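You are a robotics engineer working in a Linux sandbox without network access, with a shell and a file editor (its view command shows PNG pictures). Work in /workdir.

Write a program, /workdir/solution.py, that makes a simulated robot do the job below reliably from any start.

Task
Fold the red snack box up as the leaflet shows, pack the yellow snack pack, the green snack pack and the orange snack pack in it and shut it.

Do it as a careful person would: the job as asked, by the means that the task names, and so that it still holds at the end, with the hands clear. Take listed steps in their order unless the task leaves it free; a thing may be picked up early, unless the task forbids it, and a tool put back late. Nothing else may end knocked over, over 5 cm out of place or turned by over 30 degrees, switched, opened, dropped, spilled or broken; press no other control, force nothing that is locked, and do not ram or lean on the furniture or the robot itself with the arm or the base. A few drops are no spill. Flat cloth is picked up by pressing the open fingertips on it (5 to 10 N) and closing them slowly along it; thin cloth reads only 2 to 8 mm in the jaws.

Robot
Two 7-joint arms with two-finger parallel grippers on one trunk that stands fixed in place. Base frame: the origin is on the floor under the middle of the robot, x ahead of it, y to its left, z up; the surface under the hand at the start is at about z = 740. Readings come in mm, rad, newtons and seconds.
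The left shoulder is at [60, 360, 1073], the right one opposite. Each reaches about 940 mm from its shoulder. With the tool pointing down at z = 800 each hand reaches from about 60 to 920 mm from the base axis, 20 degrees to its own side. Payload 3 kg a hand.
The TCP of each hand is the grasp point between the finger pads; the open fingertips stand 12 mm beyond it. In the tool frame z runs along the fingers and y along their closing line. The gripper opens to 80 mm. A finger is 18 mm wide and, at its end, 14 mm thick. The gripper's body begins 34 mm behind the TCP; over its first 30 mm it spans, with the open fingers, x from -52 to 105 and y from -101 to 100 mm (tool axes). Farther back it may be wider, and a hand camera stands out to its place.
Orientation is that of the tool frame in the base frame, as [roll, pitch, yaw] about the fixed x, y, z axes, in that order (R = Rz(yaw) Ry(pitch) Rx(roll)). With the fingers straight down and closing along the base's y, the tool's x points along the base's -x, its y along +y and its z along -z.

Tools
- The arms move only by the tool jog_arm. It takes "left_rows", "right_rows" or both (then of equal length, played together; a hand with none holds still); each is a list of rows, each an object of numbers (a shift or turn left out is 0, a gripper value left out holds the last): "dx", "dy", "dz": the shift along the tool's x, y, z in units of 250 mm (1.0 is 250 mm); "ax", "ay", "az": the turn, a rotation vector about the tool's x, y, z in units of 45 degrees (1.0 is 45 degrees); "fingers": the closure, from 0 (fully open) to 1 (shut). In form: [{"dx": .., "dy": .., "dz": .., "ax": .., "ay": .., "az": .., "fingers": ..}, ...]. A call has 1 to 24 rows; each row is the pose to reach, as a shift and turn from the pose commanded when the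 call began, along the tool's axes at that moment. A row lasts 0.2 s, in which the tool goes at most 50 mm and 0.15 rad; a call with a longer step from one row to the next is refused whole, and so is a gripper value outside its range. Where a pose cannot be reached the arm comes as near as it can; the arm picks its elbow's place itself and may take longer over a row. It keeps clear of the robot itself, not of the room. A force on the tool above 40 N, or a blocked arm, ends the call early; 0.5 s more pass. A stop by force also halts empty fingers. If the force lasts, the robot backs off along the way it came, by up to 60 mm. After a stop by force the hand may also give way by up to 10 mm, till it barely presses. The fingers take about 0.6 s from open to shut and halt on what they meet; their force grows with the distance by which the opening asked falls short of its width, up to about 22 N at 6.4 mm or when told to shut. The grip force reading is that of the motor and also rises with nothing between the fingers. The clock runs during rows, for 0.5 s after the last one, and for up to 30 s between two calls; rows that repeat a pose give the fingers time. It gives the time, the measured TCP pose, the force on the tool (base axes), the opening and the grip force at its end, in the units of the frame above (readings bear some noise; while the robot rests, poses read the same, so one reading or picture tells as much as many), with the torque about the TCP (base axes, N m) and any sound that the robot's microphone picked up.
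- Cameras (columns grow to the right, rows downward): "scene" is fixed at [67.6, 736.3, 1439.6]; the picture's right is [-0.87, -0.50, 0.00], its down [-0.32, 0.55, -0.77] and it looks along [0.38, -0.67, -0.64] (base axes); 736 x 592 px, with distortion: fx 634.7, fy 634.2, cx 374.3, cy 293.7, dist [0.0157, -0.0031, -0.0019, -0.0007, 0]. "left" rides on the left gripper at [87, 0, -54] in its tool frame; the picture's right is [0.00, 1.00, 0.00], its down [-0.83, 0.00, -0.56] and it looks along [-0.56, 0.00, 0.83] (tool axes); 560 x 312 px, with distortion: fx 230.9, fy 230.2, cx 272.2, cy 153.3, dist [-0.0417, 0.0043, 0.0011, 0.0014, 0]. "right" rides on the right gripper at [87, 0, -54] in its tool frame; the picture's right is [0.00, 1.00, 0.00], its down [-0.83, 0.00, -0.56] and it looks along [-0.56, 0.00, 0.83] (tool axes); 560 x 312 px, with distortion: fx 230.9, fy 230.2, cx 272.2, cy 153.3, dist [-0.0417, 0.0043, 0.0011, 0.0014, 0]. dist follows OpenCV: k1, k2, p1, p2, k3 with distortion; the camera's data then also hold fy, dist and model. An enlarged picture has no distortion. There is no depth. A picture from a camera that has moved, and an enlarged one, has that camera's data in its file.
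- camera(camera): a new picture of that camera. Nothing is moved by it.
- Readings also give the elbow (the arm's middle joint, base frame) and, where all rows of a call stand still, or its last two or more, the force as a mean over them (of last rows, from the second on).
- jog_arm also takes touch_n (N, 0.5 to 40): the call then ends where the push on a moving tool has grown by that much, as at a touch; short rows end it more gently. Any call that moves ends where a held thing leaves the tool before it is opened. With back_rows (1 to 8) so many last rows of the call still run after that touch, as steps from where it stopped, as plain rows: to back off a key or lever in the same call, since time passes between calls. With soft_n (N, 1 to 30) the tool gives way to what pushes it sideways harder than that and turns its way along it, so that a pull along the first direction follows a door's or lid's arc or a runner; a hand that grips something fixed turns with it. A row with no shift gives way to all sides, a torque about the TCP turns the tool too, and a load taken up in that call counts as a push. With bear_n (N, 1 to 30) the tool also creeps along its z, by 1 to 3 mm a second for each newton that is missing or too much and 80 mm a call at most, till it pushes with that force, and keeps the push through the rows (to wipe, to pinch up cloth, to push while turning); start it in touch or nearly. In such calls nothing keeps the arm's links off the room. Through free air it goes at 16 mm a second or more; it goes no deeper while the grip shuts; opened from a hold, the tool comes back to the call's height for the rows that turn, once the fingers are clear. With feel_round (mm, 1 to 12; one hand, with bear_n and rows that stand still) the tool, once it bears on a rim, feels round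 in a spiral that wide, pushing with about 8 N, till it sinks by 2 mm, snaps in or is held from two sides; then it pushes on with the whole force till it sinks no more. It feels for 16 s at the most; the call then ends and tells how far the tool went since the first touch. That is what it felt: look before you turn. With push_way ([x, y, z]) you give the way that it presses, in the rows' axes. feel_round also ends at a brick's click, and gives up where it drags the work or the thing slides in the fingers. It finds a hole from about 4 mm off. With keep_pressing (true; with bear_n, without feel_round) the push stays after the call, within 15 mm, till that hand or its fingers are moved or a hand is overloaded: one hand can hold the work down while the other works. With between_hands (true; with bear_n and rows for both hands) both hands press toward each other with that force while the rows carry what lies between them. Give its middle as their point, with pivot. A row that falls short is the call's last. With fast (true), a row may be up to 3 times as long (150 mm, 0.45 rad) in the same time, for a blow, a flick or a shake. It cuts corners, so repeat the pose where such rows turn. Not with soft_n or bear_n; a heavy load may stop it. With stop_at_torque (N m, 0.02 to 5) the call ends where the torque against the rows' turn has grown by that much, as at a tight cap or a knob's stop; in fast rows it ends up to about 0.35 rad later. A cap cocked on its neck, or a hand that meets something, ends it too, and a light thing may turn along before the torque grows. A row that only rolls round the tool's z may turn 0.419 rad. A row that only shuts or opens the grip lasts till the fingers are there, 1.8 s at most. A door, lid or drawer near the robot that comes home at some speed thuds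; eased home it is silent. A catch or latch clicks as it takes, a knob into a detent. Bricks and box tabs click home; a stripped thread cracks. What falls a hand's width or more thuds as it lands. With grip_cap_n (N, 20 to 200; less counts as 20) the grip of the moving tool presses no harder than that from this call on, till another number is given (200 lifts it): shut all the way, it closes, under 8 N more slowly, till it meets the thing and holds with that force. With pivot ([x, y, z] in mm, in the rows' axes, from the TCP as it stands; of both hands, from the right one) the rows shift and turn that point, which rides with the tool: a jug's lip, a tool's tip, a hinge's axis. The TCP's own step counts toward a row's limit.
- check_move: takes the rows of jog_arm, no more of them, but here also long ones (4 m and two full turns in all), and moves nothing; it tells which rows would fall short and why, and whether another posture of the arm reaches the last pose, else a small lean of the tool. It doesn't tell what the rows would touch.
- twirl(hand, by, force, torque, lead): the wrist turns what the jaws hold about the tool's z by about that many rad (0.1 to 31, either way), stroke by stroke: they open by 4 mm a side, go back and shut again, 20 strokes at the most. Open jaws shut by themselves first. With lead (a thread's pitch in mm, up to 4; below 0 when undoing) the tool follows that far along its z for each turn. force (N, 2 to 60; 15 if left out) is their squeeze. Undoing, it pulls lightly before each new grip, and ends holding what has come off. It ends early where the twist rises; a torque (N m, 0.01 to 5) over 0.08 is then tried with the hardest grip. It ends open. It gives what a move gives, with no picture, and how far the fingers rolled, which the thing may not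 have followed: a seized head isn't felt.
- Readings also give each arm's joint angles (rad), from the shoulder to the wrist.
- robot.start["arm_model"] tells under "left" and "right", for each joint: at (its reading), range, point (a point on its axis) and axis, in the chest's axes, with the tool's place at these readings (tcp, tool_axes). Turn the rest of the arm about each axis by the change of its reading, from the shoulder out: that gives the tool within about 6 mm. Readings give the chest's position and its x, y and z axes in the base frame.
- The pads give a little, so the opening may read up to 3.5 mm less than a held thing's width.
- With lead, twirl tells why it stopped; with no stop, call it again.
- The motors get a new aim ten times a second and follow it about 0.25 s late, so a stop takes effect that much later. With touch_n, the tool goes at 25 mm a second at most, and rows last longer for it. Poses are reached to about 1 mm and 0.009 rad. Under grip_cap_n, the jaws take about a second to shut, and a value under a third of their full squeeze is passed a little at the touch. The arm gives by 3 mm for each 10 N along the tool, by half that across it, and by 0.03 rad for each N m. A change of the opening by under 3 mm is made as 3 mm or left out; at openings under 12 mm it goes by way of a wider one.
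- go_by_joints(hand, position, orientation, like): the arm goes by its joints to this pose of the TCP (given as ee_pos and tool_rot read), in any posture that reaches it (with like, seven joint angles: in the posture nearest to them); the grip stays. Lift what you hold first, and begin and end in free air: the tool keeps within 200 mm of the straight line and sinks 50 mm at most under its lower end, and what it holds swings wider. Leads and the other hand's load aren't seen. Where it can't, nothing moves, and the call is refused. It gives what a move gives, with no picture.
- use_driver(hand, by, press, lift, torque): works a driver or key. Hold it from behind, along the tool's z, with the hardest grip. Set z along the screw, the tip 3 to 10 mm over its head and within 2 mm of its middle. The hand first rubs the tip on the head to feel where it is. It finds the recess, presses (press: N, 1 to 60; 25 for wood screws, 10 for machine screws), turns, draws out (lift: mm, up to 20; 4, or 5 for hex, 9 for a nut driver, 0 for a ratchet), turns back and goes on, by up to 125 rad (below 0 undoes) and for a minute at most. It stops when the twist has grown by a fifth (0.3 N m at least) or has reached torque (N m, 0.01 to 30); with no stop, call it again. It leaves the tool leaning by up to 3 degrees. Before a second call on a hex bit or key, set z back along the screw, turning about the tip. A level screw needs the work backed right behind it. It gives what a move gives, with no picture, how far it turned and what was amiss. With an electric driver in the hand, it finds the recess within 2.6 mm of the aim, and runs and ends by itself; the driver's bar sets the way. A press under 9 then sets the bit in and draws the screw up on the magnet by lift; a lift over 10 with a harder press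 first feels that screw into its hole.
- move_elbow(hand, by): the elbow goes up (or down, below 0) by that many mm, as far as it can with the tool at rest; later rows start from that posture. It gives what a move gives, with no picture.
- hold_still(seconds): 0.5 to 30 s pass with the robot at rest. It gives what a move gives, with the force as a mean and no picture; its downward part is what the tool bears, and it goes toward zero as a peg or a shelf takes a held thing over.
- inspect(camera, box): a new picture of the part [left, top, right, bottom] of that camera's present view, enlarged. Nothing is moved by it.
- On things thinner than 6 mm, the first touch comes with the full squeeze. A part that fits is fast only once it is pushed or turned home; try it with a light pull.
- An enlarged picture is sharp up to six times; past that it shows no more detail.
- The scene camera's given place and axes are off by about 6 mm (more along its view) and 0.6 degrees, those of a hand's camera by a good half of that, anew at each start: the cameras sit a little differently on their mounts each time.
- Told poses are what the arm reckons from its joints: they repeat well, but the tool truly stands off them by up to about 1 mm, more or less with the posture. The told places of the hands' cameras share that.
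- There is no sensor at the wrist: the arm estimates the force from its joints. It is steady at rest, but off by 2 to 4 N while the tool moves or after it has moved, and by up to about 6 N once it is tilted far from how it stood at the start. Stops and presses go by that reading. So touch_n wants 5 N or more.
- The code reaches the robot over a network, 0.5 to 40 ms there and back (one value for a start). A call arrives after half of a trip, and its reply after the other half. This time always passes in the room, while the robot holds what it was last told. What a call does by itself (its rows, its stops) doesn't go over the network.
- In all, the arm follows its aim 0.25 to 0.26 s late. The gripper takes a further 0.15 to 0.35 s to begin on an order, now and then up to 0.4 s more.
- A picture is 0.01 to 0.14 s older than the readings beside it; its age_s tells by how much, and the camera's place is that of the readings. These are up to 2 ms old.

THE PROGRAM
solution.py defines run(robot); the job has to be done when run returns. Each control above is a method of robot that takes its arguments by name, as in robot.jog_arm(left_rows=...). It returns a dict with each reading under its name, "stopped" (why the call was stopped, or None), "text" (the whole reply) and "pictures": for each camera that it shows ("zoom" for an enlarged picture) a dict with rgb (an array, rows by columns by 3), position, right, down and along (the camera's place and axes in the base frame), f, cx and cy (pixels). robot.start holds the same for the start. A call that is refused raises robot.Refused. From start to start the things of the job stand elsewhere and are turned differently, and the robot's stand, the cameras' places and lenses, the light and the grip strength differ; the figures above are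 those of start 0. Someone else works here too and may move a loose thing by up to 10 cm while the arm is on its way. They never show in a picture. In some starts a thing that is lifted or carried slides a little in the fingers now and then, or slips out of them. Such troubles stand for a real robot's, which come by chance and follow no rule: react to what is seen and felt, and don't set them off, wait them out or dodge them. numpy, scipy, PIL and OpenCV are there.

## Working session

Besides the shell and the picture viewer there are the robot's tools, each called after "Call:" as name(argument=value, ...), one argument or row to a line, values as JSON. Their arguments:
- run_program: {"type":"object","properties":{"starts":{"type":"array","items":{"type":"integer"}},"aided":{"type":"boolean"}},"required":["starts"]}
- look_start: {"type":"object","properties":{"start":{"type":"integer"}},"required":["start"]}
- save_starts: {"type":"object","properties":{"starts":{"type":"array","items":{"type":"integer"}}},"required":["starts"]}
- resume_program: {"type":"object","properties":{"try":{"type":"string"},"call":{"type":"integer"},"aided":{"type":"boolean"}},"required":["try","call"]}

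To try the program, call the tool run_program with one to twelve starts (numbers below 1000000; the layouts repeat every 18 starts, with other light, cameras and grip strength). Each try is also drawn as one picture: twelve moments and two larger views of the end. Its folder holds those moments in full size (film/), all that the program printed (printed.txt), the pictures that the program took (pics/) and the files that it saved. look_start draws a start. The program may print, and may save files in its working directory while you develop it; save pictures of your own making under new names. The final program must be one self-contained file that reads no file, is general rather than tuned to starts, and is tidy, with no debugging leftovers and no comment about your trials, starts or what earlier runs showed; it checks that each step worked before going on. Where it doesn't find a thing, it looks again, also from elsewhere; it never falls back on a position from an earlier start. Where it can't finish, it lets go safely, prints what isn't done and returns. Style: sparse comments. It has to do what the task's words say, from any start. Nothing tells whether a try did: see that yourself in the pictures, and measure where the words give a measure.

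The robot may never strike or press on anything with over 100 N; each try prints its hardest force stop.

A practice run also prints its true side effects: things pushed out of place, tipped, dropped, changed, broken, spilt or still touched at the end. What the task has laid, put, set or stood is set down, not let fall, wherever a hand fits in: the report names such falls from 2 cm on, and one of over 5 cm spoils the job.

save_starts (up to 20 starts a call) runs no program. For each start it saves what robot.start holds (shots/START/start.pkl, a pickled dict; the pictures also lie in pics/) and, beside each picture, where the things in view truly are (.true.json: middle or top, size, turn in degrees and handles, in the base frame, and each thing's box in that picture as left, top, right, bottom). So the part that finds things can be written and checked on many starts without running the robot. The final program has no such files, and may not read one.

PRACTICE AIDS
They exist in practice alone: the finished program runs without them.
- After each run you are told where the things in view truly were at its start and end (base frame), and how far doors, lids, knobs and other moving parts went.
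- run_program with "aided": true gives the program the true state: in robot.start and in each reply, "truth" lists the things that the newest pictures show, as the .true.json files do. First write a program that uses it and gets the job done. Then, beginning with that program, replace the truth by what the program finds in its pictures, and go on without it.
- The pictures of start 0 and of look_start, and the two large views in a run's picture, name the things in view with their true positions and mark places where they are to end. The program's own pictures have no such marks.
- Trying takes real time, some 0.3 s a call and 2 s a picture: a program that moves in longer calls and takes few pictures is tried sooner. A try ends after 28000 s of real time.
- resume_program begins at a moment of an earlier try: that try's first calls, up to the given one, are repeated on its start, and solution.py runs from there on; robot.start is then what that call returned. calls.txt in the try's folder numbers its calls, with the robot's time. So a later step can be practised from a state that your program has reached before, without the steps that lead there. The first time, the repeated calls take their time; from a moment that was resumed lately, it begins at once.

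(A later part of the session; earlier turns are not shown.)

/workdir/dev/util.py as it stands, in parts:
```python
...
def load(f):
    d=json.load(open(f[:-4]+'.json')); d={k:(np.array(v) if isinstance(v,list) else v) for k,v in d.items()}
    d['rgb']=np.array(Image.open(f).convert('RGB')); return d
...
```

Call:
run_program(
  starts=[0,2,3,5,7,8,13,17],
  aided=true,
)

```text
start 0: the program ran to its end; ended at 26 s after 16 calls; force stops 0; side effects: none; picture: runs/051_start0/film.png
truly, at the start (base frame, mm): red snack box middle [435.0, 100.0, 753.0], turned -5.0 degrees; yellow snack pack middle [572.0, -180.0, 762.0], turned -95.0 degrees; red snack box inside top [435.0, 102.0, 755.0], turned -5.0 degrees; green snack pack middle [419.0, -254.0, 762.0], turned -88.0 degrees; orange snack pack middle [360.0, -230.0, 762.0], turned -89.0 degrees; order box leaflet middle [758.0, 45.0, 873.0], turned -79.0 degrees; red snack box right back ear middle [556.0, 205.0, 753.0], turned to 0.0 degrees (shut 90.0, open 0.0); red snack box right side middle [545.0, 90.0, 753.0], turned to 0.0 degrees (shut 90.0, open 0.0); red snack box right lid wing middle [557.0, 320.0, 753.0], turned to 0.0 degrees (shut 90.0, open 0.0); red snack box inner wall middle [418.0, -70.0, 753.0], turned to 0.0 degrees (shut 90.0, open 0.0); red snack box back wall middle [446.0, 216.0, 753.0], turned to -0.0 degrees (shut 90.0, open 0.0); red snack box wall top middle [421.0, -43.0, 753.0], turned to -0.0 degrees (shut 90.0, open 0.0); order box board middle [445.0, 70.0, 746.0], turned -90.0 degrees; red snack box lid middle [456.0, 327.0, 753.0], turned to 0.0 degrees (shut 90.0, open 0.0); red snack box right front ear middle [534.0, -27.0, 753.0],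 turned to -0.0 degrees (shut 90.0, open 0.0); red snack box front wall middle [424.0, -15.0, 753.0], turned to -0.0 degrees (shut 90.0, open 0.0)
truly, at the end (base frame, mm): red snack box middle [435.0, 100.0, 753.0], turned -5.0 degrees; yellow snack pack middle [572.0, -180.0, 762.0], turned -95.0 degrees; red snack box inside top [435.0, 102.0, 755.0], turned -5.0 degrees; green snack pack middle [419.0, -254.0, 762.0], turned -88.0 degrees; orange snack pack middle [360.0, -230.0, 762.0], turned -89.0 degrees; red snack box inner wall middle [418.0, -70.0, 753.0], turned to 0.0 degrees (shut 90.0, open 0.0); red snack box lid flap middle [467.0, 433.0, 753.0], turned to 0.0 degrees (shut 90.0, open 0.0); red snack box wall top middle [421.0, -43.0, 753.0], turned to -0.0 degrees (shut 90.0, open 0.0); red snack box lid middle [456.0, 327.0, 753.0], turned to 0.0 degrees (shut 90.0, open 0.0); red snack box front wall middle [424.0, -15.0, 753.0], turned to -0.0 degrees (shut 90.0, open 0.0); red snack box right lid wing middle [557.0, 320.0, 753.0], turned to 0.0 degrees (shut 90.0, open 0.0); red snack box left lid wing middle [356.0, 340.0, 753.0], turned to 0.0 degrees (shut 90.0, open 0.0); red snack box right front ear middle [534.0, -27.0, 753.0], turned to -0.0 degrees (shut 90.0, open 0.0); red snack box left front ear middle [313.0, -6.0, 753.0], turned to -0.0 degrees (shut 90.0, open 0.0); red snack box back wall middle [446.0, 216.0, 753.0], turned to -0.0 degrees (shut 90.0, open 0.0); order box board middle [445.0, 70.0, 746.0], turned -90.0 degrees
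truly, parts that move: red snack box right back ear turns from 90 (shut) to 0 (open) degrees: 0 at the start, 0 to 0 on the way, 0 at the end; red snack box right side turns from 90 (shut) to 0 (open) degrees: 0 at the start, 0 to 0 on the way, 0 at the end; red snack box right lid wing turns from 90 (shut) to 0 (open) degrees: 0 at the start, 0 to 0 on the way, 0 at the end; red snack box inner wall turns from 90 (shut) to 0 (open) degrees: 0 at the start, 0 to 0 on the way, 0 at the end; red snack box back wall turns from 90 (shut) to 0 (open) degrees: -0 at the start, -0 to -0 on the way, -0 at the end; red snack box wall top turns from 90 (shut) to 0 (open) degrees: -0 at the start, -0 to -0 on the way, -0 at the end; red snack box lid turns from 90 (shut) to 0 (open) degrees: 0 at the start, 0 to 0 on the way, 0 at the end; red snack box right front ear turns from 90 (shut) to 0 (open) degrees: -0 at the start, -0 to -0 on the way, -0 at the end

start 2: the program ran to its end; ended at 27 s after 16 calls; force stops 0; side effects: none; picture: runs/051_start2/film.png
truly, at the start (base frame, mm): red snack box middle [447.0, 275.0, 753.0], turned -5.0 degrees; yellow snack pack middle [596.0, -65.0, 762.0], turned -53.0 degrees; red snack box inside top [447.0, 277.0, 755.0], turned -5.0 degrees; green snack pack middle [489.0, -92.0, 762.0], turned -92.0 degrees; orange snack pack middle [359.0, -80.0, 762.0], turned -108.0 degrees; red snack box right back ear middle [568.0, 380.0, 753.0], turned to 0.0 degrees (shut 90.0, open 0.0); red snack box right lid wing middle [569.0, 495.0, 753.0], turned to 0.0 degrees (shut 90.0, open 0.0); red snack box back wall middle [458.0, 391.0, 753.0], turned to -0.0 degrees (shut 90.0, open 0.0); red snack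 box lid middle [468.0, 502.0, 753.0], turned to 0.0 degrees (shut 90.0, open 0.0); red snack box inner wall middle [431.0, 104.0, 753.0], turned to 0.0 degrees (shut 90.0, open 0.0); red snack box wall top middle [433.0, 132.0, 753.0], turned to -0.0 degrees (shut 90.0, open 0.0); red snack box right side middle [558.0, 265.0, 753.0], turned to 0.0 degrees (shut 90.0, open 0.0); red snack box right front ear middle [546.0, 148.0, 753.0], turned to -0.0 degrees (shut 90.0, open 0.0); red snack box left lid wing middle [368.0, 514.0, 753.0], turned to 0.0 degrees (shut 90.0, open 0.0); red snack box left back ear middle [347.0, 401.0, 753.0], turned to 0.0 degrees (shut 90.0, open 0.0); red snack box lid flap middle [478.0, 608.0, 753.0], turned to -0.0 degrees (shut 90.0, open 0.0)
truly, at the end (base frame, mm): red snack box middle [447.0, 275.0, 753.0], turned -5.0 degrees; yellow snack pack middle [596.0, -65.0, 762.0], turned -53.0 degrees; red snack box inside top [447.0, 277.0, 755.0], turned -5.0 degrees; green snack pack middle [489.0, -92.0, 762.0], turned -92.0 degrees; orange snack pack middle [359.0, -80.0, 762.0], turned -108.0 degrees; red snack box inner wall middle [431.0, 104.0, 753.0], turned to 0.0 degrees (shut 90.0, open 0.0); red snack box back wall middle [458.0, 391.0, 753.0], turned to -0.0 degrees (shut 90.0, open 0.0); red snack box wall top middle [433.0, 132.0, 753.0], turned to -0.0 degrees (shut 90.0, open 0.0); red snack box lid middle [468.0, 502.0, 753.0], turned to 0.0 degrees (shut 90.0, open 0.0); red snack box right back ear middle [568.0, 380.0, 753.0], turned to 0.0 degrees (shut 90.0, open 0.0); red snack box front wall middle [436.0, 160.0, 753.0], turned to -0.0 degrees (shut 90.0, open 0.0); red snack box left back ear middle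 [347.0, 401.0, 753.0], turned to 0.0 degrees (shut 90.0, open 0.0); red snack box right lid wing middle [569.0, 495.0, 753.0], turned to 0.0 degrees (shut 90.0, open 0.0); red snack box left lid wing middle [368.0, 514.0, 753.0], turned to 0.0 degrees (shut 90.0, open 0.0); red snack box left front ear middle [325.0, 169.0, 753.0], turned to -0.0 degrees (shut 90.0, open 0.0); red snack box right front ear middle [546.0, 148.0, 753.0], turned to -0.0 degrees (shut 90.0, open 0.0)
truly, parts that move: red snack box right back ear turns from 90 (shut) to 0 (open) degrees: 0 at the start, 0 to 0 on the way, 0 at the end; red snack box right lid wing turns from 90 (shut) to 0 (open) degrees: 0 at the start, 0 to 0 on the way, 0 at the end; red snack box back wall turns from 90 (shut) to 0 (open) degrees: -0 at the start, -0 to -0 on the way, -0 at the end; red snack box lid turns from 90 (shut) to 0 (open) degrees: 0 at the start, 0 to 0 on the way, 0 at the end; red snack box inner wall turns from 90 (shut) to 0 (open) degrees: 0 at the start, 0 to 0 on the way, 0 at the end; red snack box wall top turns from 90 (shut) to 0 (open) degrees: -0 at the start, -0 to -0 on the way, -0 at the end; red snack box right side turns from 90 (shut) to 0 (open) degrees: 0 at the start, 0 to 0 on the way, 0 at the end; red snack box right front ear turns from 90 (shut) to 0 (open) degrees: -0 at the start, -0 to -0 on the way, -0 at the end

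start 3: the program ran to its end; ended at 26 s after 16 calls; force stops 0; side effects: none; picture: runs/051_start3/film.png
truly, at the start (base frame, mm): red snack box middle [432.0, 202.0, 753.0], turned 0.0 degrees; yellow snack pack middle [563.0, -95.0, 762.0], turned -63.0 degrees; red snack box inside top [432.0, 203.0, 755.0], turned 0.0 degrees; green snack pack middle [431.0, -92.0, 762.0], turned -92.0 degrees; orange snack pack middle [294.0, -81.0, 762.0], turned -100.0 degrees; red snack box right back ear middle [543.0, 317.0, 753.0], turned to 0.0 degrees (shut 90.0, open 0.0); red snack box right side middle [543.0, 201.0, 753.0], turned to 0.0 degrees (shut 90.0, open 0.0); red snack box right lid wing middle [533.0, 432.0, 753.0], turned to 0.0 degrees (shut 90.0, open 0.0); red snack box back wall middle [432.0, 318.0, 753.0], turned to -0.0 degrees (shut 90.0, open 0.0); order box board middle [432.0, 208.0, 746.0], turned -90.0 degrees; red snack box lid middle [432.0, 429.0, 753.0], turned to 0.0 degrees (shut 90.0, open 0.0); order box leaflet middle [800.0, 113.0, 873.0], turned -72.0 degrees; red snack box right front ear middle [542.0, 84.0, 753.0], turned to -0.0 degrees (shut 90.0, open 0.0); red snack box left back ear middle [321.0, 318.0, 753.0], turned to 0.0 degrees (shut 90.0, open 0.0); red snack box front wall middle [431.0, 85.0, 753.0], turned to -0.0 degrees (shut 90.0, open 0.0); red snack box lid flap middle [432.0, 535.0, 753.0], turned to 0.0 degrees (shut 90.0, open 0.0)
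truly, at the end (base frame, mm): red snack box middle [432.0, 202.0, 753.0], turned 0.0 degrees; yellow snack pack middle [563.0, -95.0, 762.0], turned -63.0 degrees; red snack box inside top [432.0, 203.0, 755.0], turned 0.0 degrees; green snack pack middle [431.0, -92.0, 762.0], turned -92.0 degrees; orange snack pack middle [294.0, -81.0, 762.0], turned -100.0 degrees; red snack box inner wall middle [431.0, 30.0, 753.0], turned to 0.0 degrees (shut 90.0, open 0.0); red snack box lid middle [432.0, 429.0, 753.0], turned to 0.0 degrees (shut 90.0, open 0.0); red snack box right lid wing middle [533.0, 432.0, 753.0], turned to 0.0 degrees (shut 90.0, open 0.0); red snack box wall top middle [431.0, 57.0, 753.0], turned to -0.0 degrees (shut 90.0, open 0.0); red snack box back wall middle [432.0, 318.0, 753.0], turned to -0.0 degrees (shut 90.0, open 0.0); red snack box front wall middle [431.0, 85.0, 753.0], turned to -0.0 degrees (shut 90.0, open 0.0); red snack box lid flap middle [432.0, 535.0, 753.0], turned to 0.0 degrees (shut 90.0, open 0.0); red snack box right back ear middle [543.0, 317.0, 753.0], turned to 0.0 degrees (shut 90.0, open 0.0); red snack box left lid wing middle [331.0, 432.0, 753.0], turned to 0.0 degrees (shut 90.0, open 0.0); red snack box right front ear middle [542.0, 84.0, 753.0], turned to -0.0 degrees (shut 90.0, open 0.0); red snack box left front ear middle [320.0, 84.0, 753.0], turned to -0.0 degrees (shut 90.0, open 0.0)
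truly, parts that move: red snack box right back ear turns from 90 (shut) to 0 (open) degrees: 0 at the start, 0 to 0 on the way, 0 at the end; red snack box right side turns from 90 (shut) to 0 (open) degrees: 0 at the start, 0 to 0 on the way, 0 at the end; red snack box right lid wing turns from 90 (shut) to 0 (open) degrees: 0 at the start, 0 to 0 on the way, 0 at the end; red snack box back wall turns from 90 (shut) to 0 (open) degrees: -0 at the start, -0 to -0 on the way, -0 at the end; red snack box lid turns from 90 (shut) to 0 (open) degrees: 0 at the start, 0 to 0 on the way, 0 at the end; red snack box right front ear turns from 90 (shut) to 0 (open) degrees: -0 at the start, -0 to -0 on the way, -0 at the end; red snack box left back ear turns from 90 (shut) to 0 (open) degrees: 0 at the start, 0 to 0 on the way, 0 at the end; red snack box front wall turns from 90 (shut) to 0 (open) degrees: -0 at the start, -0 to -0 on the way, -0 at the end

start 5: the program ran to its end; ended at 24 s after 16 calls; force stops 0; side effects: none; picture: runs/051_start5/film.png
truly, at the start (base frame, mm): red snack box middle [636.0, 153.0, 753.0], turned -1.0 degrees; yellow snack pack middle [758.0, -195.0, 762.0], turned 14.0 degrees; red snack box inside top [636.0, 155.0, 755.0], turned -1.0 degrees; green snack pack middle [720.0, -82.0, 762.0], turned 11.0 degrees; orange snack pack middle [479.0, -183.0, 762.0], turned -68.0 degrees; red snack box left side middle [525.0, 154.0, 753.0], turned to 0.0 degrees (shut 90.0, open 0.0); red snack box left back ear middle [526.0, 270.0, 753.0], turned to 0.0 degrees (shut 90.0, open 0.0); red snack box left front ear middle [524.0, 37.0, 753.0], turned to -0.0 degrees (shut 90.0, open 0.0); order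 box board middle [636.0, 160.0, 746.0], turned -91.0 degrees; red snack box back wall middle [637.0, 270.0, 753.0], turned to -0.0 degrees (shut 90.0, open 0.0); red snack box front wall middle [635.0, 37.0, 753.0], turned to -0.0 degrees (shut 90.0, open 0.0); red snack box inner wall middle [635.0, -18.0, 753.0], turned to 0.0 degrees (shut 90.0, open 0.0); red snack box wall top middle [635.0, 9.0, 753.0], turned to -0.0 degrees (shut 90.0, open 0.0); red snack box left lid wing middle [537.0, 385.0, 753.0], turned to 0.0 degrees (shut 90.0, open 0.0); red snack box right side middle [747.0, 152.0, 753.0], turned to 0.0 degrees (shut 90.0, open 0.0); red snack box lid middle [638.0, 381.0, 753.0], turned to 0.0 degrees (shut 90.0, open 0.0)
truly, at the end (base frame, mm): red snack box middle [636.0, 153.0, 753.0], turned -1.0 degrees; yellow snack pack middle [758.0, -195.0, 762.0], turned 14.0 degrees; red snack box inside top [636.0, 155.0, 755.0], turned -1.0 degrees; green snack pack middle [720.0, -82.0, 762.0], turned 11.0 degrees; orange snack pack middle [479.0, -183.0, 762.0], turned -68.0 degrees; red snack box inner wall middle [635.0, -18.0, 753.0], turned to 0.0 degrees (shut 90.0, open 0.0); red snack box wall top middle [635.0, 9.0, 753.0], turned to -0.0 degrees (shut 90.0, open 0.0); red snack box left lid wing middle [537.0, 385.0, 753.0], turned to 0.0 degrees (shut 90.0, open 0.0); red snack box front wall middle [635.0, 37.0, 753.0], turned to -0.0 degrees (shut 90.0, open 0.0); red snack box left front ear middle [524.0, 37.0, 753.0], turned to -0.0 degrees (shut 90.0, open 0.0); red snack box left back ear middle [526.0, 270.0, 753.0], turned to 0.0 degrees (shut 90.0, open 0.0); red snack box right front ear middle [746.0, 35.0, 753.0], turned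 to -0.0 degrees (shut 90.0, open 0.0); red snack box lid middle [638.0, 381.0, 753.0], turned to 0.0 degrees (shut 90.0, open 0.0); red snack box lid flap middle [639.0, 487.0, 753.0], turned to 0.0 degrees (shut 90.0, open 0.0); red snack box back wall middle [637.0, 270.0, 753.0], turned to -0.0 degrees (shut 90.0, open 0.0); order box board middle [636.0, 160.0, 746.0], turned -91.0 degrees
truly, parts that move: red snack box left side turns from 90 (shut) to 0 (open) degrees: 0 at the start, 0 to 0 on the way, 0 at the end; red snack box left back ear turns from 90 (shut) to 0 (open) degrees: 0 at the start, 0 to 0 on the way, 0 at the end; red snack box left front ear turns from 90 (shut) to 0 (open) degrees: -0 at the start, -0 to -0 on the way, -0 at the end; red snack box back wall turns from 90 (shut) to 0 (open) degrees: -0 at the start, -0 to -0 on the way, -0 at the end; red snack box front wall turns from 90 (shut) to 0 (open) degrees: -0 at the start, -0 to -0 on the way, -0 at the end; red snack box inner wall turns from 90 (shut) to 0 (open) degrees: 0 at the start, 0 to 0 on the way, 0 at the end; red snack box wall top turns from 90 (shut) to 0 (open) degrees: -0 at the start, -0 to -0 on the way, -0 at the end; red snack box left lid wing turns from 90 (shut) to 0 (open) degrees: 0 at the start, 0 to 0 on the way, 0 at the end

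start 7: the program ran to its end; ended at 24 s after 16 calls; force stops 0; side effects: none; picture: runs/051_start7/film.png
truly, at the start (base frame, mm): red snack box middle [445.0, 163.0, 753.0], turned 0.0 degrees; yellow snack pack middle [530.0, -130.0, 762.0], turned -87.0 degrees; red snack box inside top [445.0, 165.0, 755.0], turned 0.0 degrees; green snack pack middle [626.0, -151.0, 758.0], turned -90.0 degrees; orange snack pack middle [452.0, -127.0, 762.0], turned -100.0 degrees; red snack box right side middle [556.0, 163.0, 753.0], turned to 0.0 degrees (shut 90.0, open 0.0); red snack box right back ear middle [556.0, 279.0, 753.0], turned to 0.0 degrees (shut 90.0, open 0.0); order box board middle [445.0, 170.0, 746.0], turned -90.0 degrees; red snack box back wall middle [445.0, 280.0, 753.0], turned to -0.0 degrees (shut 90.0, open 0.0); red snack box inner wall middle [445.0, -8.0, 753.0], turned to 0.0 degrees (shut 90.0, open 0.0); red snack box right front ear middle [556.0, 46.0, 753.0], turned to -0.0 degrees (shut 90.0, open 0.0); order box leaflet middle [789.0, 134.0, 873.0], turned -96.0 degrees; red snack box front wall middle [445.0, 47.0, 753.0], turned to -0.0 degrees (shut 90.0, open 0.0); red snack box wall top middle [445.0, 19.0, 753.0], turned to 0.0 degrees (shut 90.0, open 0.0); red snack box right lid wing middle [546.0, 394.0, 753.0], turned to 0.0 degrees (shut 90.0, open 0.0); red snack box left side middle [334.0, 163.0, 753.0], turned to 0.0 degrees (shut 90.0, open 0.0)
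truly, at the end (base frame, mm): red snack box middle [445.0, 163.0, 753.0], turned 0.0 degrees; yellow snack pack middle [530.0, -130.0, 762.0], turned -87.0 degrees; red snack box inside top [445.0, 165.0, 755.0], turned 0.0 degrees; green snack pack middle [626.0, -151.0, 758.0], turned -90.0 degrees; orange snack pack middle [452.0, -127.0, 762.0], turned -100.0 degrees; red snack box inner wall middle [445.0, -8.0, 753.0], turned to 0.0 degrees (shut 90.0, open 0.0); red snack box lid middle [445.0, 391.0, 753.0], turned to 0.0 degrees (shut 90.0, open 0.0); red snack box wall top middle [445.0, 19.0, 753.0], turned to 0.0 degrees (shut 90.0, open 0.0); red snack box right lid wing middle [546.0, 394.0, 753.0], turned to 0.0 degrees (shut 90.0, open 0.0); red snack box lid flap middle [445.0, 497.0, 753.0], turned to 0.0 degrees (shut 90.0, open 0.0); red snack box front wall middle [445.0, 47.0, 753.0], turned to -0.0 degrees (shut 90.0, open 0.0); red snack box left lid wing middle [344.0, 394.0, 753.0], turned to 0.0 degrees (shut 90.0, open 0.0); red snack box back wall middle [445.0, 280.0, 753.0], turned to -0.0 degrees (shut 90.0, open 0.0); red snack box right front ear middle [556.0, 46.0, 753.0], turned to -0.0 degrees (shut 90.0, open 0.0); red snack box left front ear middle [334.0, 46.0, 753.0], turned to -0.0 degrees (shut 90.0, open 0.0); red snack box right back ear middle [556.0, 279.0, 753.0], turned to 0.0 degrees (shut 90.0, open 0.0)
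truly, parts that move: red snack box right side turns from 90 (shut) to 0 (open) degrees: 0 at the start, 0 to 0 on the way, 0 at the end; red snack box right back ear turns from 90 (shut) to 0 (open) degrees: 0 at the start, 0 to 0 on the way, 0 at the end; red snack box back wall turns from 90 (shut) to 0 (open) degrees: -0 at the start, -0 to -0 on the way, -0 at the end; red snack box inner wall turns from 90 (shut) to 0 (open) degrees: 0 at the start, 0 to 0 on the way, 0 at the end; red snack box right front ear turns from 90 (shut) to 0 (open) degrees: -0 at the start, -0 to -0 on the way, -0 at the end; red snack box front wall turns from 90 (shut) to 0 (open) degrees: -0 at the start, -0 to -0 on the way, -0 at the end; red snack box wall top turns from 90 (shut) to 0 (open) degrees: 0 at the start, 0 to 0 on the way, 0 at the end; red snack box right lid wing turns from 90 (shut) to 0 (open) degrees: 0 at the start, 0 to 0 on the way, 0 at the end

start 8: the program ran to its end; ended at 26 s after 16 calls; force stops 0; side effects: none; picture: runs/051_start8/film.png
truly, at the start (base frame, mm): red snack box middle [486.0, 159.0, 753.0], turned 0.0 degrees; yellow snack pack middle [577.0, -191.0, 762.0], turned 99.0 degrees; red snack box inside top [486.0, 161.0, 755.0], turned 0.0 degrees; green snack pack middle [487.0, -134.0, 762.0], turned -92.0 degrees; orange snack pack middle [386.0, -69.0, 762.0], turned -175.0 degrees; red snack box right back ear middle [597.0, 275.0, 753.0], turned to 0.0 degrees (shut 90.0, open 0.0); red snack box back wall middle [486.0, 275.0, 753.0], turned to -0.0 degrees (shut 90.0, open 0.0); red snack box right side middle [597.0, 159.0, 753.0], turned to 0.0 degrees (shut 90.0, open 0.0); red snack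 box right lid wing middle [587.0, 390.0, 753.0], turned to 0.0 degrees (shut 90.0, open 0.0); order box board middle [486.0, 166.0, 746.0], turned -90.0 degrees; red snack box lid middle [486.0, 386.0, 753.0], turned to 0.0 degrees (shut 90.0, open 0.0); red snack box left back ear middle [375.0, 275.0, 753.0], turned to 0.0 degrees (shut 90.0, open 0.0); red snack box inner wall middle [487.0, -13.0, 753.0], turned to 0.0 degrees (shut 90.0, open 0.0); red snack box right front ear middle [597.0, 42.0, 753.0], turned to -0.0 degrees (shut 90.0, open 0.0); red snack box left lid wing middle [385.0, 389.0, 753.0], turned to 0.0 degrees (shut 90.0, open 0.0); red snack box left side middle [375.0, 159.0, 753.0], turned to 0.0 degrees (shut 90.0, open 0.0)
truly, at the end (base frame, mm): red snack box middle [486.0, 159.0, 753.0], turned 0.0 degrees; yellow snack pack middle [577.0, -191.0, 762.0], turned 99.0 degrees; red snack box inside top [486.0, 161.0, 755.0], turned 0.0 degrees; green snack pack middle [487.0, -134.0, 762.0], turned -92.0 degrees; orange snack pack middle [386.0, -69.0, 762.0], turned -175.0 degrees; red snack box inner wall middle [487.0, -13.0, 753.0], turned to 0.0 degrees (shut 90.0, open 0.0); red snack box lid middle [486.0, 386.0, 753.0], turned to 0.0 degrees (shut 90.0, open 0.0); red snack box wall top middle [487.0, 15.0, 753.0], turned to -0.0 degrees (shut 90.0, open 0.0); red snack box lid flap middle [486.0, 493.0, 753.0], turned to 0.0 degrees (shut 90.0, open 0.0); red snack box left lid wing middle [385.0, 389.0, 753.0], turned to 0.0 degrees (shut 90.0, open 0.0); red snack box front wall middle [486.0, 43.0, 753.0], turned to -0.0 degrees (shut 90.0, open 0.0); red snack box right lid wing middle [587.0, 390.0, 753.0], turned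 to 0.0 degrees (shut 90.0, open 0.0); red snack box back wall middle [486.0, 275.0, 753.0], turned to -0.0 degrees (shut 90.0, open 0.0); red snack box left front ear middle [375.0, 41.0, 753.0], turned to -0.0 degrees (shut 90.0, open 0.0); red snack box right front ear middle [597.0, 42.0, 753.0], turned to -0.0 degrees (shut 90.0, open 0.0); red snack box left back ear middle [375.0, 275.0, 753.0], turned to 0.0 degrees (shut 90.0, open 0.0)
truly, parts that move: red snack box right back ear turns from 90 (shut) to 0 (open) degrees: 0 at the start, 0 to 0 on the way, 0 at the end; red snack box back wall turns from 90 (shut) to 0 (open) degrees: -0 at the start, -0 to -0 on the way, -0 at the end; red snack box right side turns from 90 (shut) to 0 (open) degrees: 0 at the start, 0 to 0 on the way, 0 at the end; red snack box right lid wing turns from 90 (shut) to 0 (open) degrees: 0 at the start, 0 to 0 on the way, 0 at the end; red snack box lid turns from 90 (shut) to 0 (open) degrees: 0 at the start, 0 to 0 on the way, 0 at the end; red snack box left back ear turns from 90 (shut) to 0 (open) degrees: 0 at the start, 0 to 0 on the way, 0 at the end; red snack box inner wall turns from 90 (shut) to 0 (open) degrees: 0 at the start, 0 to 0 on the way, 0 at the end; red snack box right front ear turns from 90 (shut) to 0 (open) degrees: -0 at the start, -0 to -0 on the way, -0 at the end

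start 13: the program ran to its end; ended at 24 s after 16 calls; force stops 0; side effects: none; picture: runs/051_start13/film.png
truly, at the start (base frame, mm): red snack box middle [494.0, 160.0, 753.0], turned 0.0 degrees; yellow snack pack middle [626.0, -181.0, 762.0], turned 88.0 degrees; red snack box inside top [494.0, 162.0, 755.0], turned 0.0 degrees; green snack pack middle [449.0, -105.0, 762.0], turned 129.0 degrees; orange snack pack middle [335.0, -67.0, 762.0], turned -98.0 degrees; red snack box right back ear middle [605.0, 275.0, 753.0], turned to 0.0 degrees (shut 90.0, open 0.0); order box leaflet middle [772.0, 112.0, 873.0], turned -91.0 degrees; red snack box right side middle [605.0, 160.0, 753.0], turned to 0.0 degrees (shut 90.0, open 0.0); red snack box back wall middle [494.0, 276.0, 753.0], turned to -0.0 degrees (shut 90.0, open 0.0); red snack box right lid wing middle [595.0, 390.0, 753.0], turned to 0.0 degrees (shut 90.0, open 0.0); order box board middle [494.0, 167.0, 746.0], turned -90.0 degrees; red snack box lid middle [494.0, 387.0, 753.0], turned to 0.0 degrees (shut 90.0, open 0.0); red snack box right front ear middle [605.0, 42.0, 753.0], turned to -0.0 degrees (shut 90.0, open 0.0); red snack box left back ear middle [383.0, 276.0, 753.0], turned to 0.0 degrees (shut 90.0, open 0.0); red snack box front wall middle [494.0, 44.0, 753.0], turned to -0.0 degrees (shut 90.0, open 0.0); red snack box left side middle [383.0, 160.0, 753.0], turned to 0.0 degrees (shut 90.0, open 0.0)
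truly, at the end (base frame, mm): red snack box middle [494.0, 160.0, 753.0], turned 0.0 degrees; yellow snack pack middle [626.0, -181.0, 762.0], turned 88.0 degrees; red snack box inside top [494.0, 162.0, 755.0], turned 0.0 degrees; green snack pack middle [449.0, -105.0, 762.0], turned 129.0 degrees; orange snack pack middle [335.0, -67.0, 762.0], turned -98.0 degrees; red snack box inner wall middle [493.0, -12.0, 753.0], turned to 0.0 degrees (shut 90.0, open 0.0); red snack box lid middle [494.0, 387.0, 753.0], turned to 0.0 degrees (shut 90.0, open 0.0); red snack box wall top middle [493.0, 16.0, 753.0], turned to -0.0 degrees (shut 90.0, open 0.0); red snack box lid flap middle [494.0, 494.0, 753.0], turned to 0.0 degrees (shut 90.0, open 0.0); red snack box left lid wing middle [393.0, 390.0, 753.0], turned to 0.0 degrees (shut 90.0, open 0.0); red snack box front wall middle [494.0, 44.0, 753.0], turned to -0.0 degrees (shut 90.0, open 0.0); red snack box right lid wing middle [595.0, 390.0, 753.0], turned to 0.0 degrees (shut 90.0, open 0.0); red snack box back wall middle [494.0, 276.0, 753.0], turned to -0.0 degrees (shut 90.0, open 0.0); red snack box right front ear middle [605.0, 42.0, 753.0], turned to -0.0 degrees (shut 90.0, open 0.0); red snack box left front ear middle [383.0, 43.0, 753.0], turned to -0.0 degrees (shut 90.0, open 0.0); red snack box left back ear middle [383.0, 276.0, 753.0], turned to 0.0 degrees (shut 90.0, open 0.0)
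truly, parts that move: red snack box right back ear turns from 90 (shut) to 0 (open) degrees: 0 at the start, 0 to 0 on the way, 0 at the end; red snack box right side turns from 90 (shut) to 0 (open) degrees: 0 at the start, 0 to 0 on the way, 0 at the end; red snack box back wall turns from 90 (shut) to 0 (open) degrees: -0 at the start, -0 to -0 on the way, -0 at the end; red snack box right lid wing turns from 90 (shut) to 0 (open) degrees: 0 at the start, 0 to 0 on the way, 0 at the end; red snack box lid turns from 90 (shut) to 0 (open) degrees: 0 at the start, 0 to 0 on the way, 0 at the end; red snack box right front ear turns from 90 (shut) to 0 (open) degrees: -0 at the start, -0 to -0 on the way, -0 at the end; red snack box left back ear turns from 90 (shut) to 0 (open) degrees: 0 at the start, 0 to 0 on the way, 0 at the end; red snack box front wall turns from 90 (shut) to 0 (open) degrees: -0 at the start, -0 to -0 on the way, -0 at the end

start 17: the program ran to its end; ended at 25 s after 16 calls; force stops 0; side effects: none; picture: runs/051_start17/film.png
truly, at the start (base frame, mm): red snack box middle [512.0, 243.0, 753.0], turned -2.0 degrees; yellow snack pack middle [623.0, -132.0, 762.0], turned -87.0 degrees; red snack box inside top [512.0, 244.0, 755.0], turned -2.0 degrees; green snack pack middle [554.0, -160.0, 762.0], turned 80.0 degrees; orange snack pack middle [459.0, -28.0, 762.0], turned -144.0 degrees; red snack box back wall middle [516.0, 359.0, 753.0], turned to -0.0 degrees (shut 90.0, open 0.0); red snack box inner wall middle [506.0, 71.0, 753.0], turned to 0.0 degrees (shut 90.0, open 0.0); red snack box left back ear middle [406.0, 362.0, 753.0], turned to 0.0 degrees (shut 90.0, open 0.0); red snack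 box left side middle [401.0, 246.0, 753.0], turned to 0.0 degrees (shut 90.0, open 0.0); red snack box right back ear middle [627.0, 354.0, 753.0], turned to 0.0 degrees (shut 90.0, open 0.0); red snack box wall top middle [507.0, 98.0, 753.0], turned to -0.0 degrees (shut 90.0, open 0.0); red snack box right side middle [623.0, 239.0, 753.0], turned to 0.0 degrees (shut 90.0, open 0.0); red snack box right front ear middle [619.0, 121.0, 753.0], turned to -0.0 degrees (shut 90.0, open 0.0); red snack box lid middle [520.0, 470.0, 753.0], turned to -0.0 degrees (shut 90.0, open 0.0); order box board middle [539.0, 168.0, 746.0], turned -90.0 degrees; red snack box front wall middle [508.0, 126.0, 753.0], turned to -0.0 degrees (shut 90.0, open 0.0)
truly, at the end (base frame, mm): red snack box middle [512.0, 243.0, 753.0], turned -2.0 degrees; yellow snack pack middle [623.0, -132.0, 762.0], turned -87.0 degrees; red snack box inside top [512.0, 244.0, 755.0], turned -2.0 degrees; green snack pack middle [554.0, -160.0, 762.0], turned 80.0 degrees; orange snack pack middle [459.0, -28.0, 762.0], turned -144.0 degrees; red snack box inner wall middle [506.0, 71.0, 753.0], turned to 0.0 degrees (shut 90.0, open 0.0); red snack box lid middle [520.0, 470.0, 753.0], turned to -0.0 degrees (shut 90.0, open 0.0); red snack box wall top middle [507.0, 98.0, 753.0], turned to -0.0 degrees (shut 90.0, open 0.0); red snack box left lid wing middle [419.0, 476.0, 753.0], turned to 0.0 degrees (shut 90.0, open 0.0); red snack box back wall middle [516.0, 359.0, 753.0], turned to -0.0 degrees (shut 90.0, open 0.0); red snack box left back ear middle [406.0, 362.0, 753.0], turned to 0.0 degrees (shut 90.0, open 0.0); red snack box front wall middle [508.0, 126.0, 753.0], turned to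 -0.0 degrees (shut 90.0, open 0.0); red snack box left front ear middle [397.0, 129.0, 753.0], turned to -0.0 degrees (shut 90.0, open 0.0); red snack box right lid wing middle [622.0, 469.0, 753.0], turned to 0.0 degrees (shut 90.0, open 0.0); red snack box right front ear middle [619.0, 121.0, 753.0], turned to -0.0 degrees (shut 90.0, open 0.0); red snack box lid flap middle [524.0, 576.0, 753.0], turned to -0.0 degrees (shut 90.0, open 0.0)
truly, parts that move: red snack box back wall turns from 90 (shut) to 0 (open) degrees: -0 at the start, -0 to -0 on the way, -0 at the end; red snack box inner wall turns from 90 (shut) to 0 (open) degrees: 0 at the start, 0 to 0 on the way, 0 at the end; red snack box left back ear turns from 90 (shut) to 0 (open) degrees: 0 at the start, 0 to 0 on the way, 0 at the end; red snack box left side turns from 90 (shut) to 0 (open) degrees: 0 at the start, 0 to 0 on the way, 0 at the end; red snack box right back ear turns from 90 (shut) to 0 (open) degrees: 0 at the start, 0 to 0 on the way, 0 at the end; red snack box wall top turns from 90 (shut) to 0 (open) degrees: -0 at the start, -0 to -0 on the way, -0 at the end; red snack box right side turns from 90 (shut) to 0 (open) degrees: 0 at the start, 0 to 0 on the way, 0 at the end; red snack box right front ear turns from 90 (shut) to 0 (open) degrees: -0 at the start, -0 to -0 on the way, -0 at the end
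```

```bash
cd /workdir/dev && cat > v0.py <<'EOF'
import pickle,glob,numpy as np,cv2,sys
rows=[]
for s in (0,2,3,5,7,8,13,17):
    V=pickle.load(open('/workdir/runs/051_start%d/views.pkl'%s,'rb'))
    rows.append(np.hstack([cv2.resize(v['cam']['rgb'],(400,223),interpolation=cv2.INTER_AREA) for v in V if v['name'] in ('over','L0','L90','packs')]))
cv2.imwrite('/tmp/m.png',np.vstack(rows)[...,::-1])
EOF
python3 v0.py
```

```text
(no output)
```

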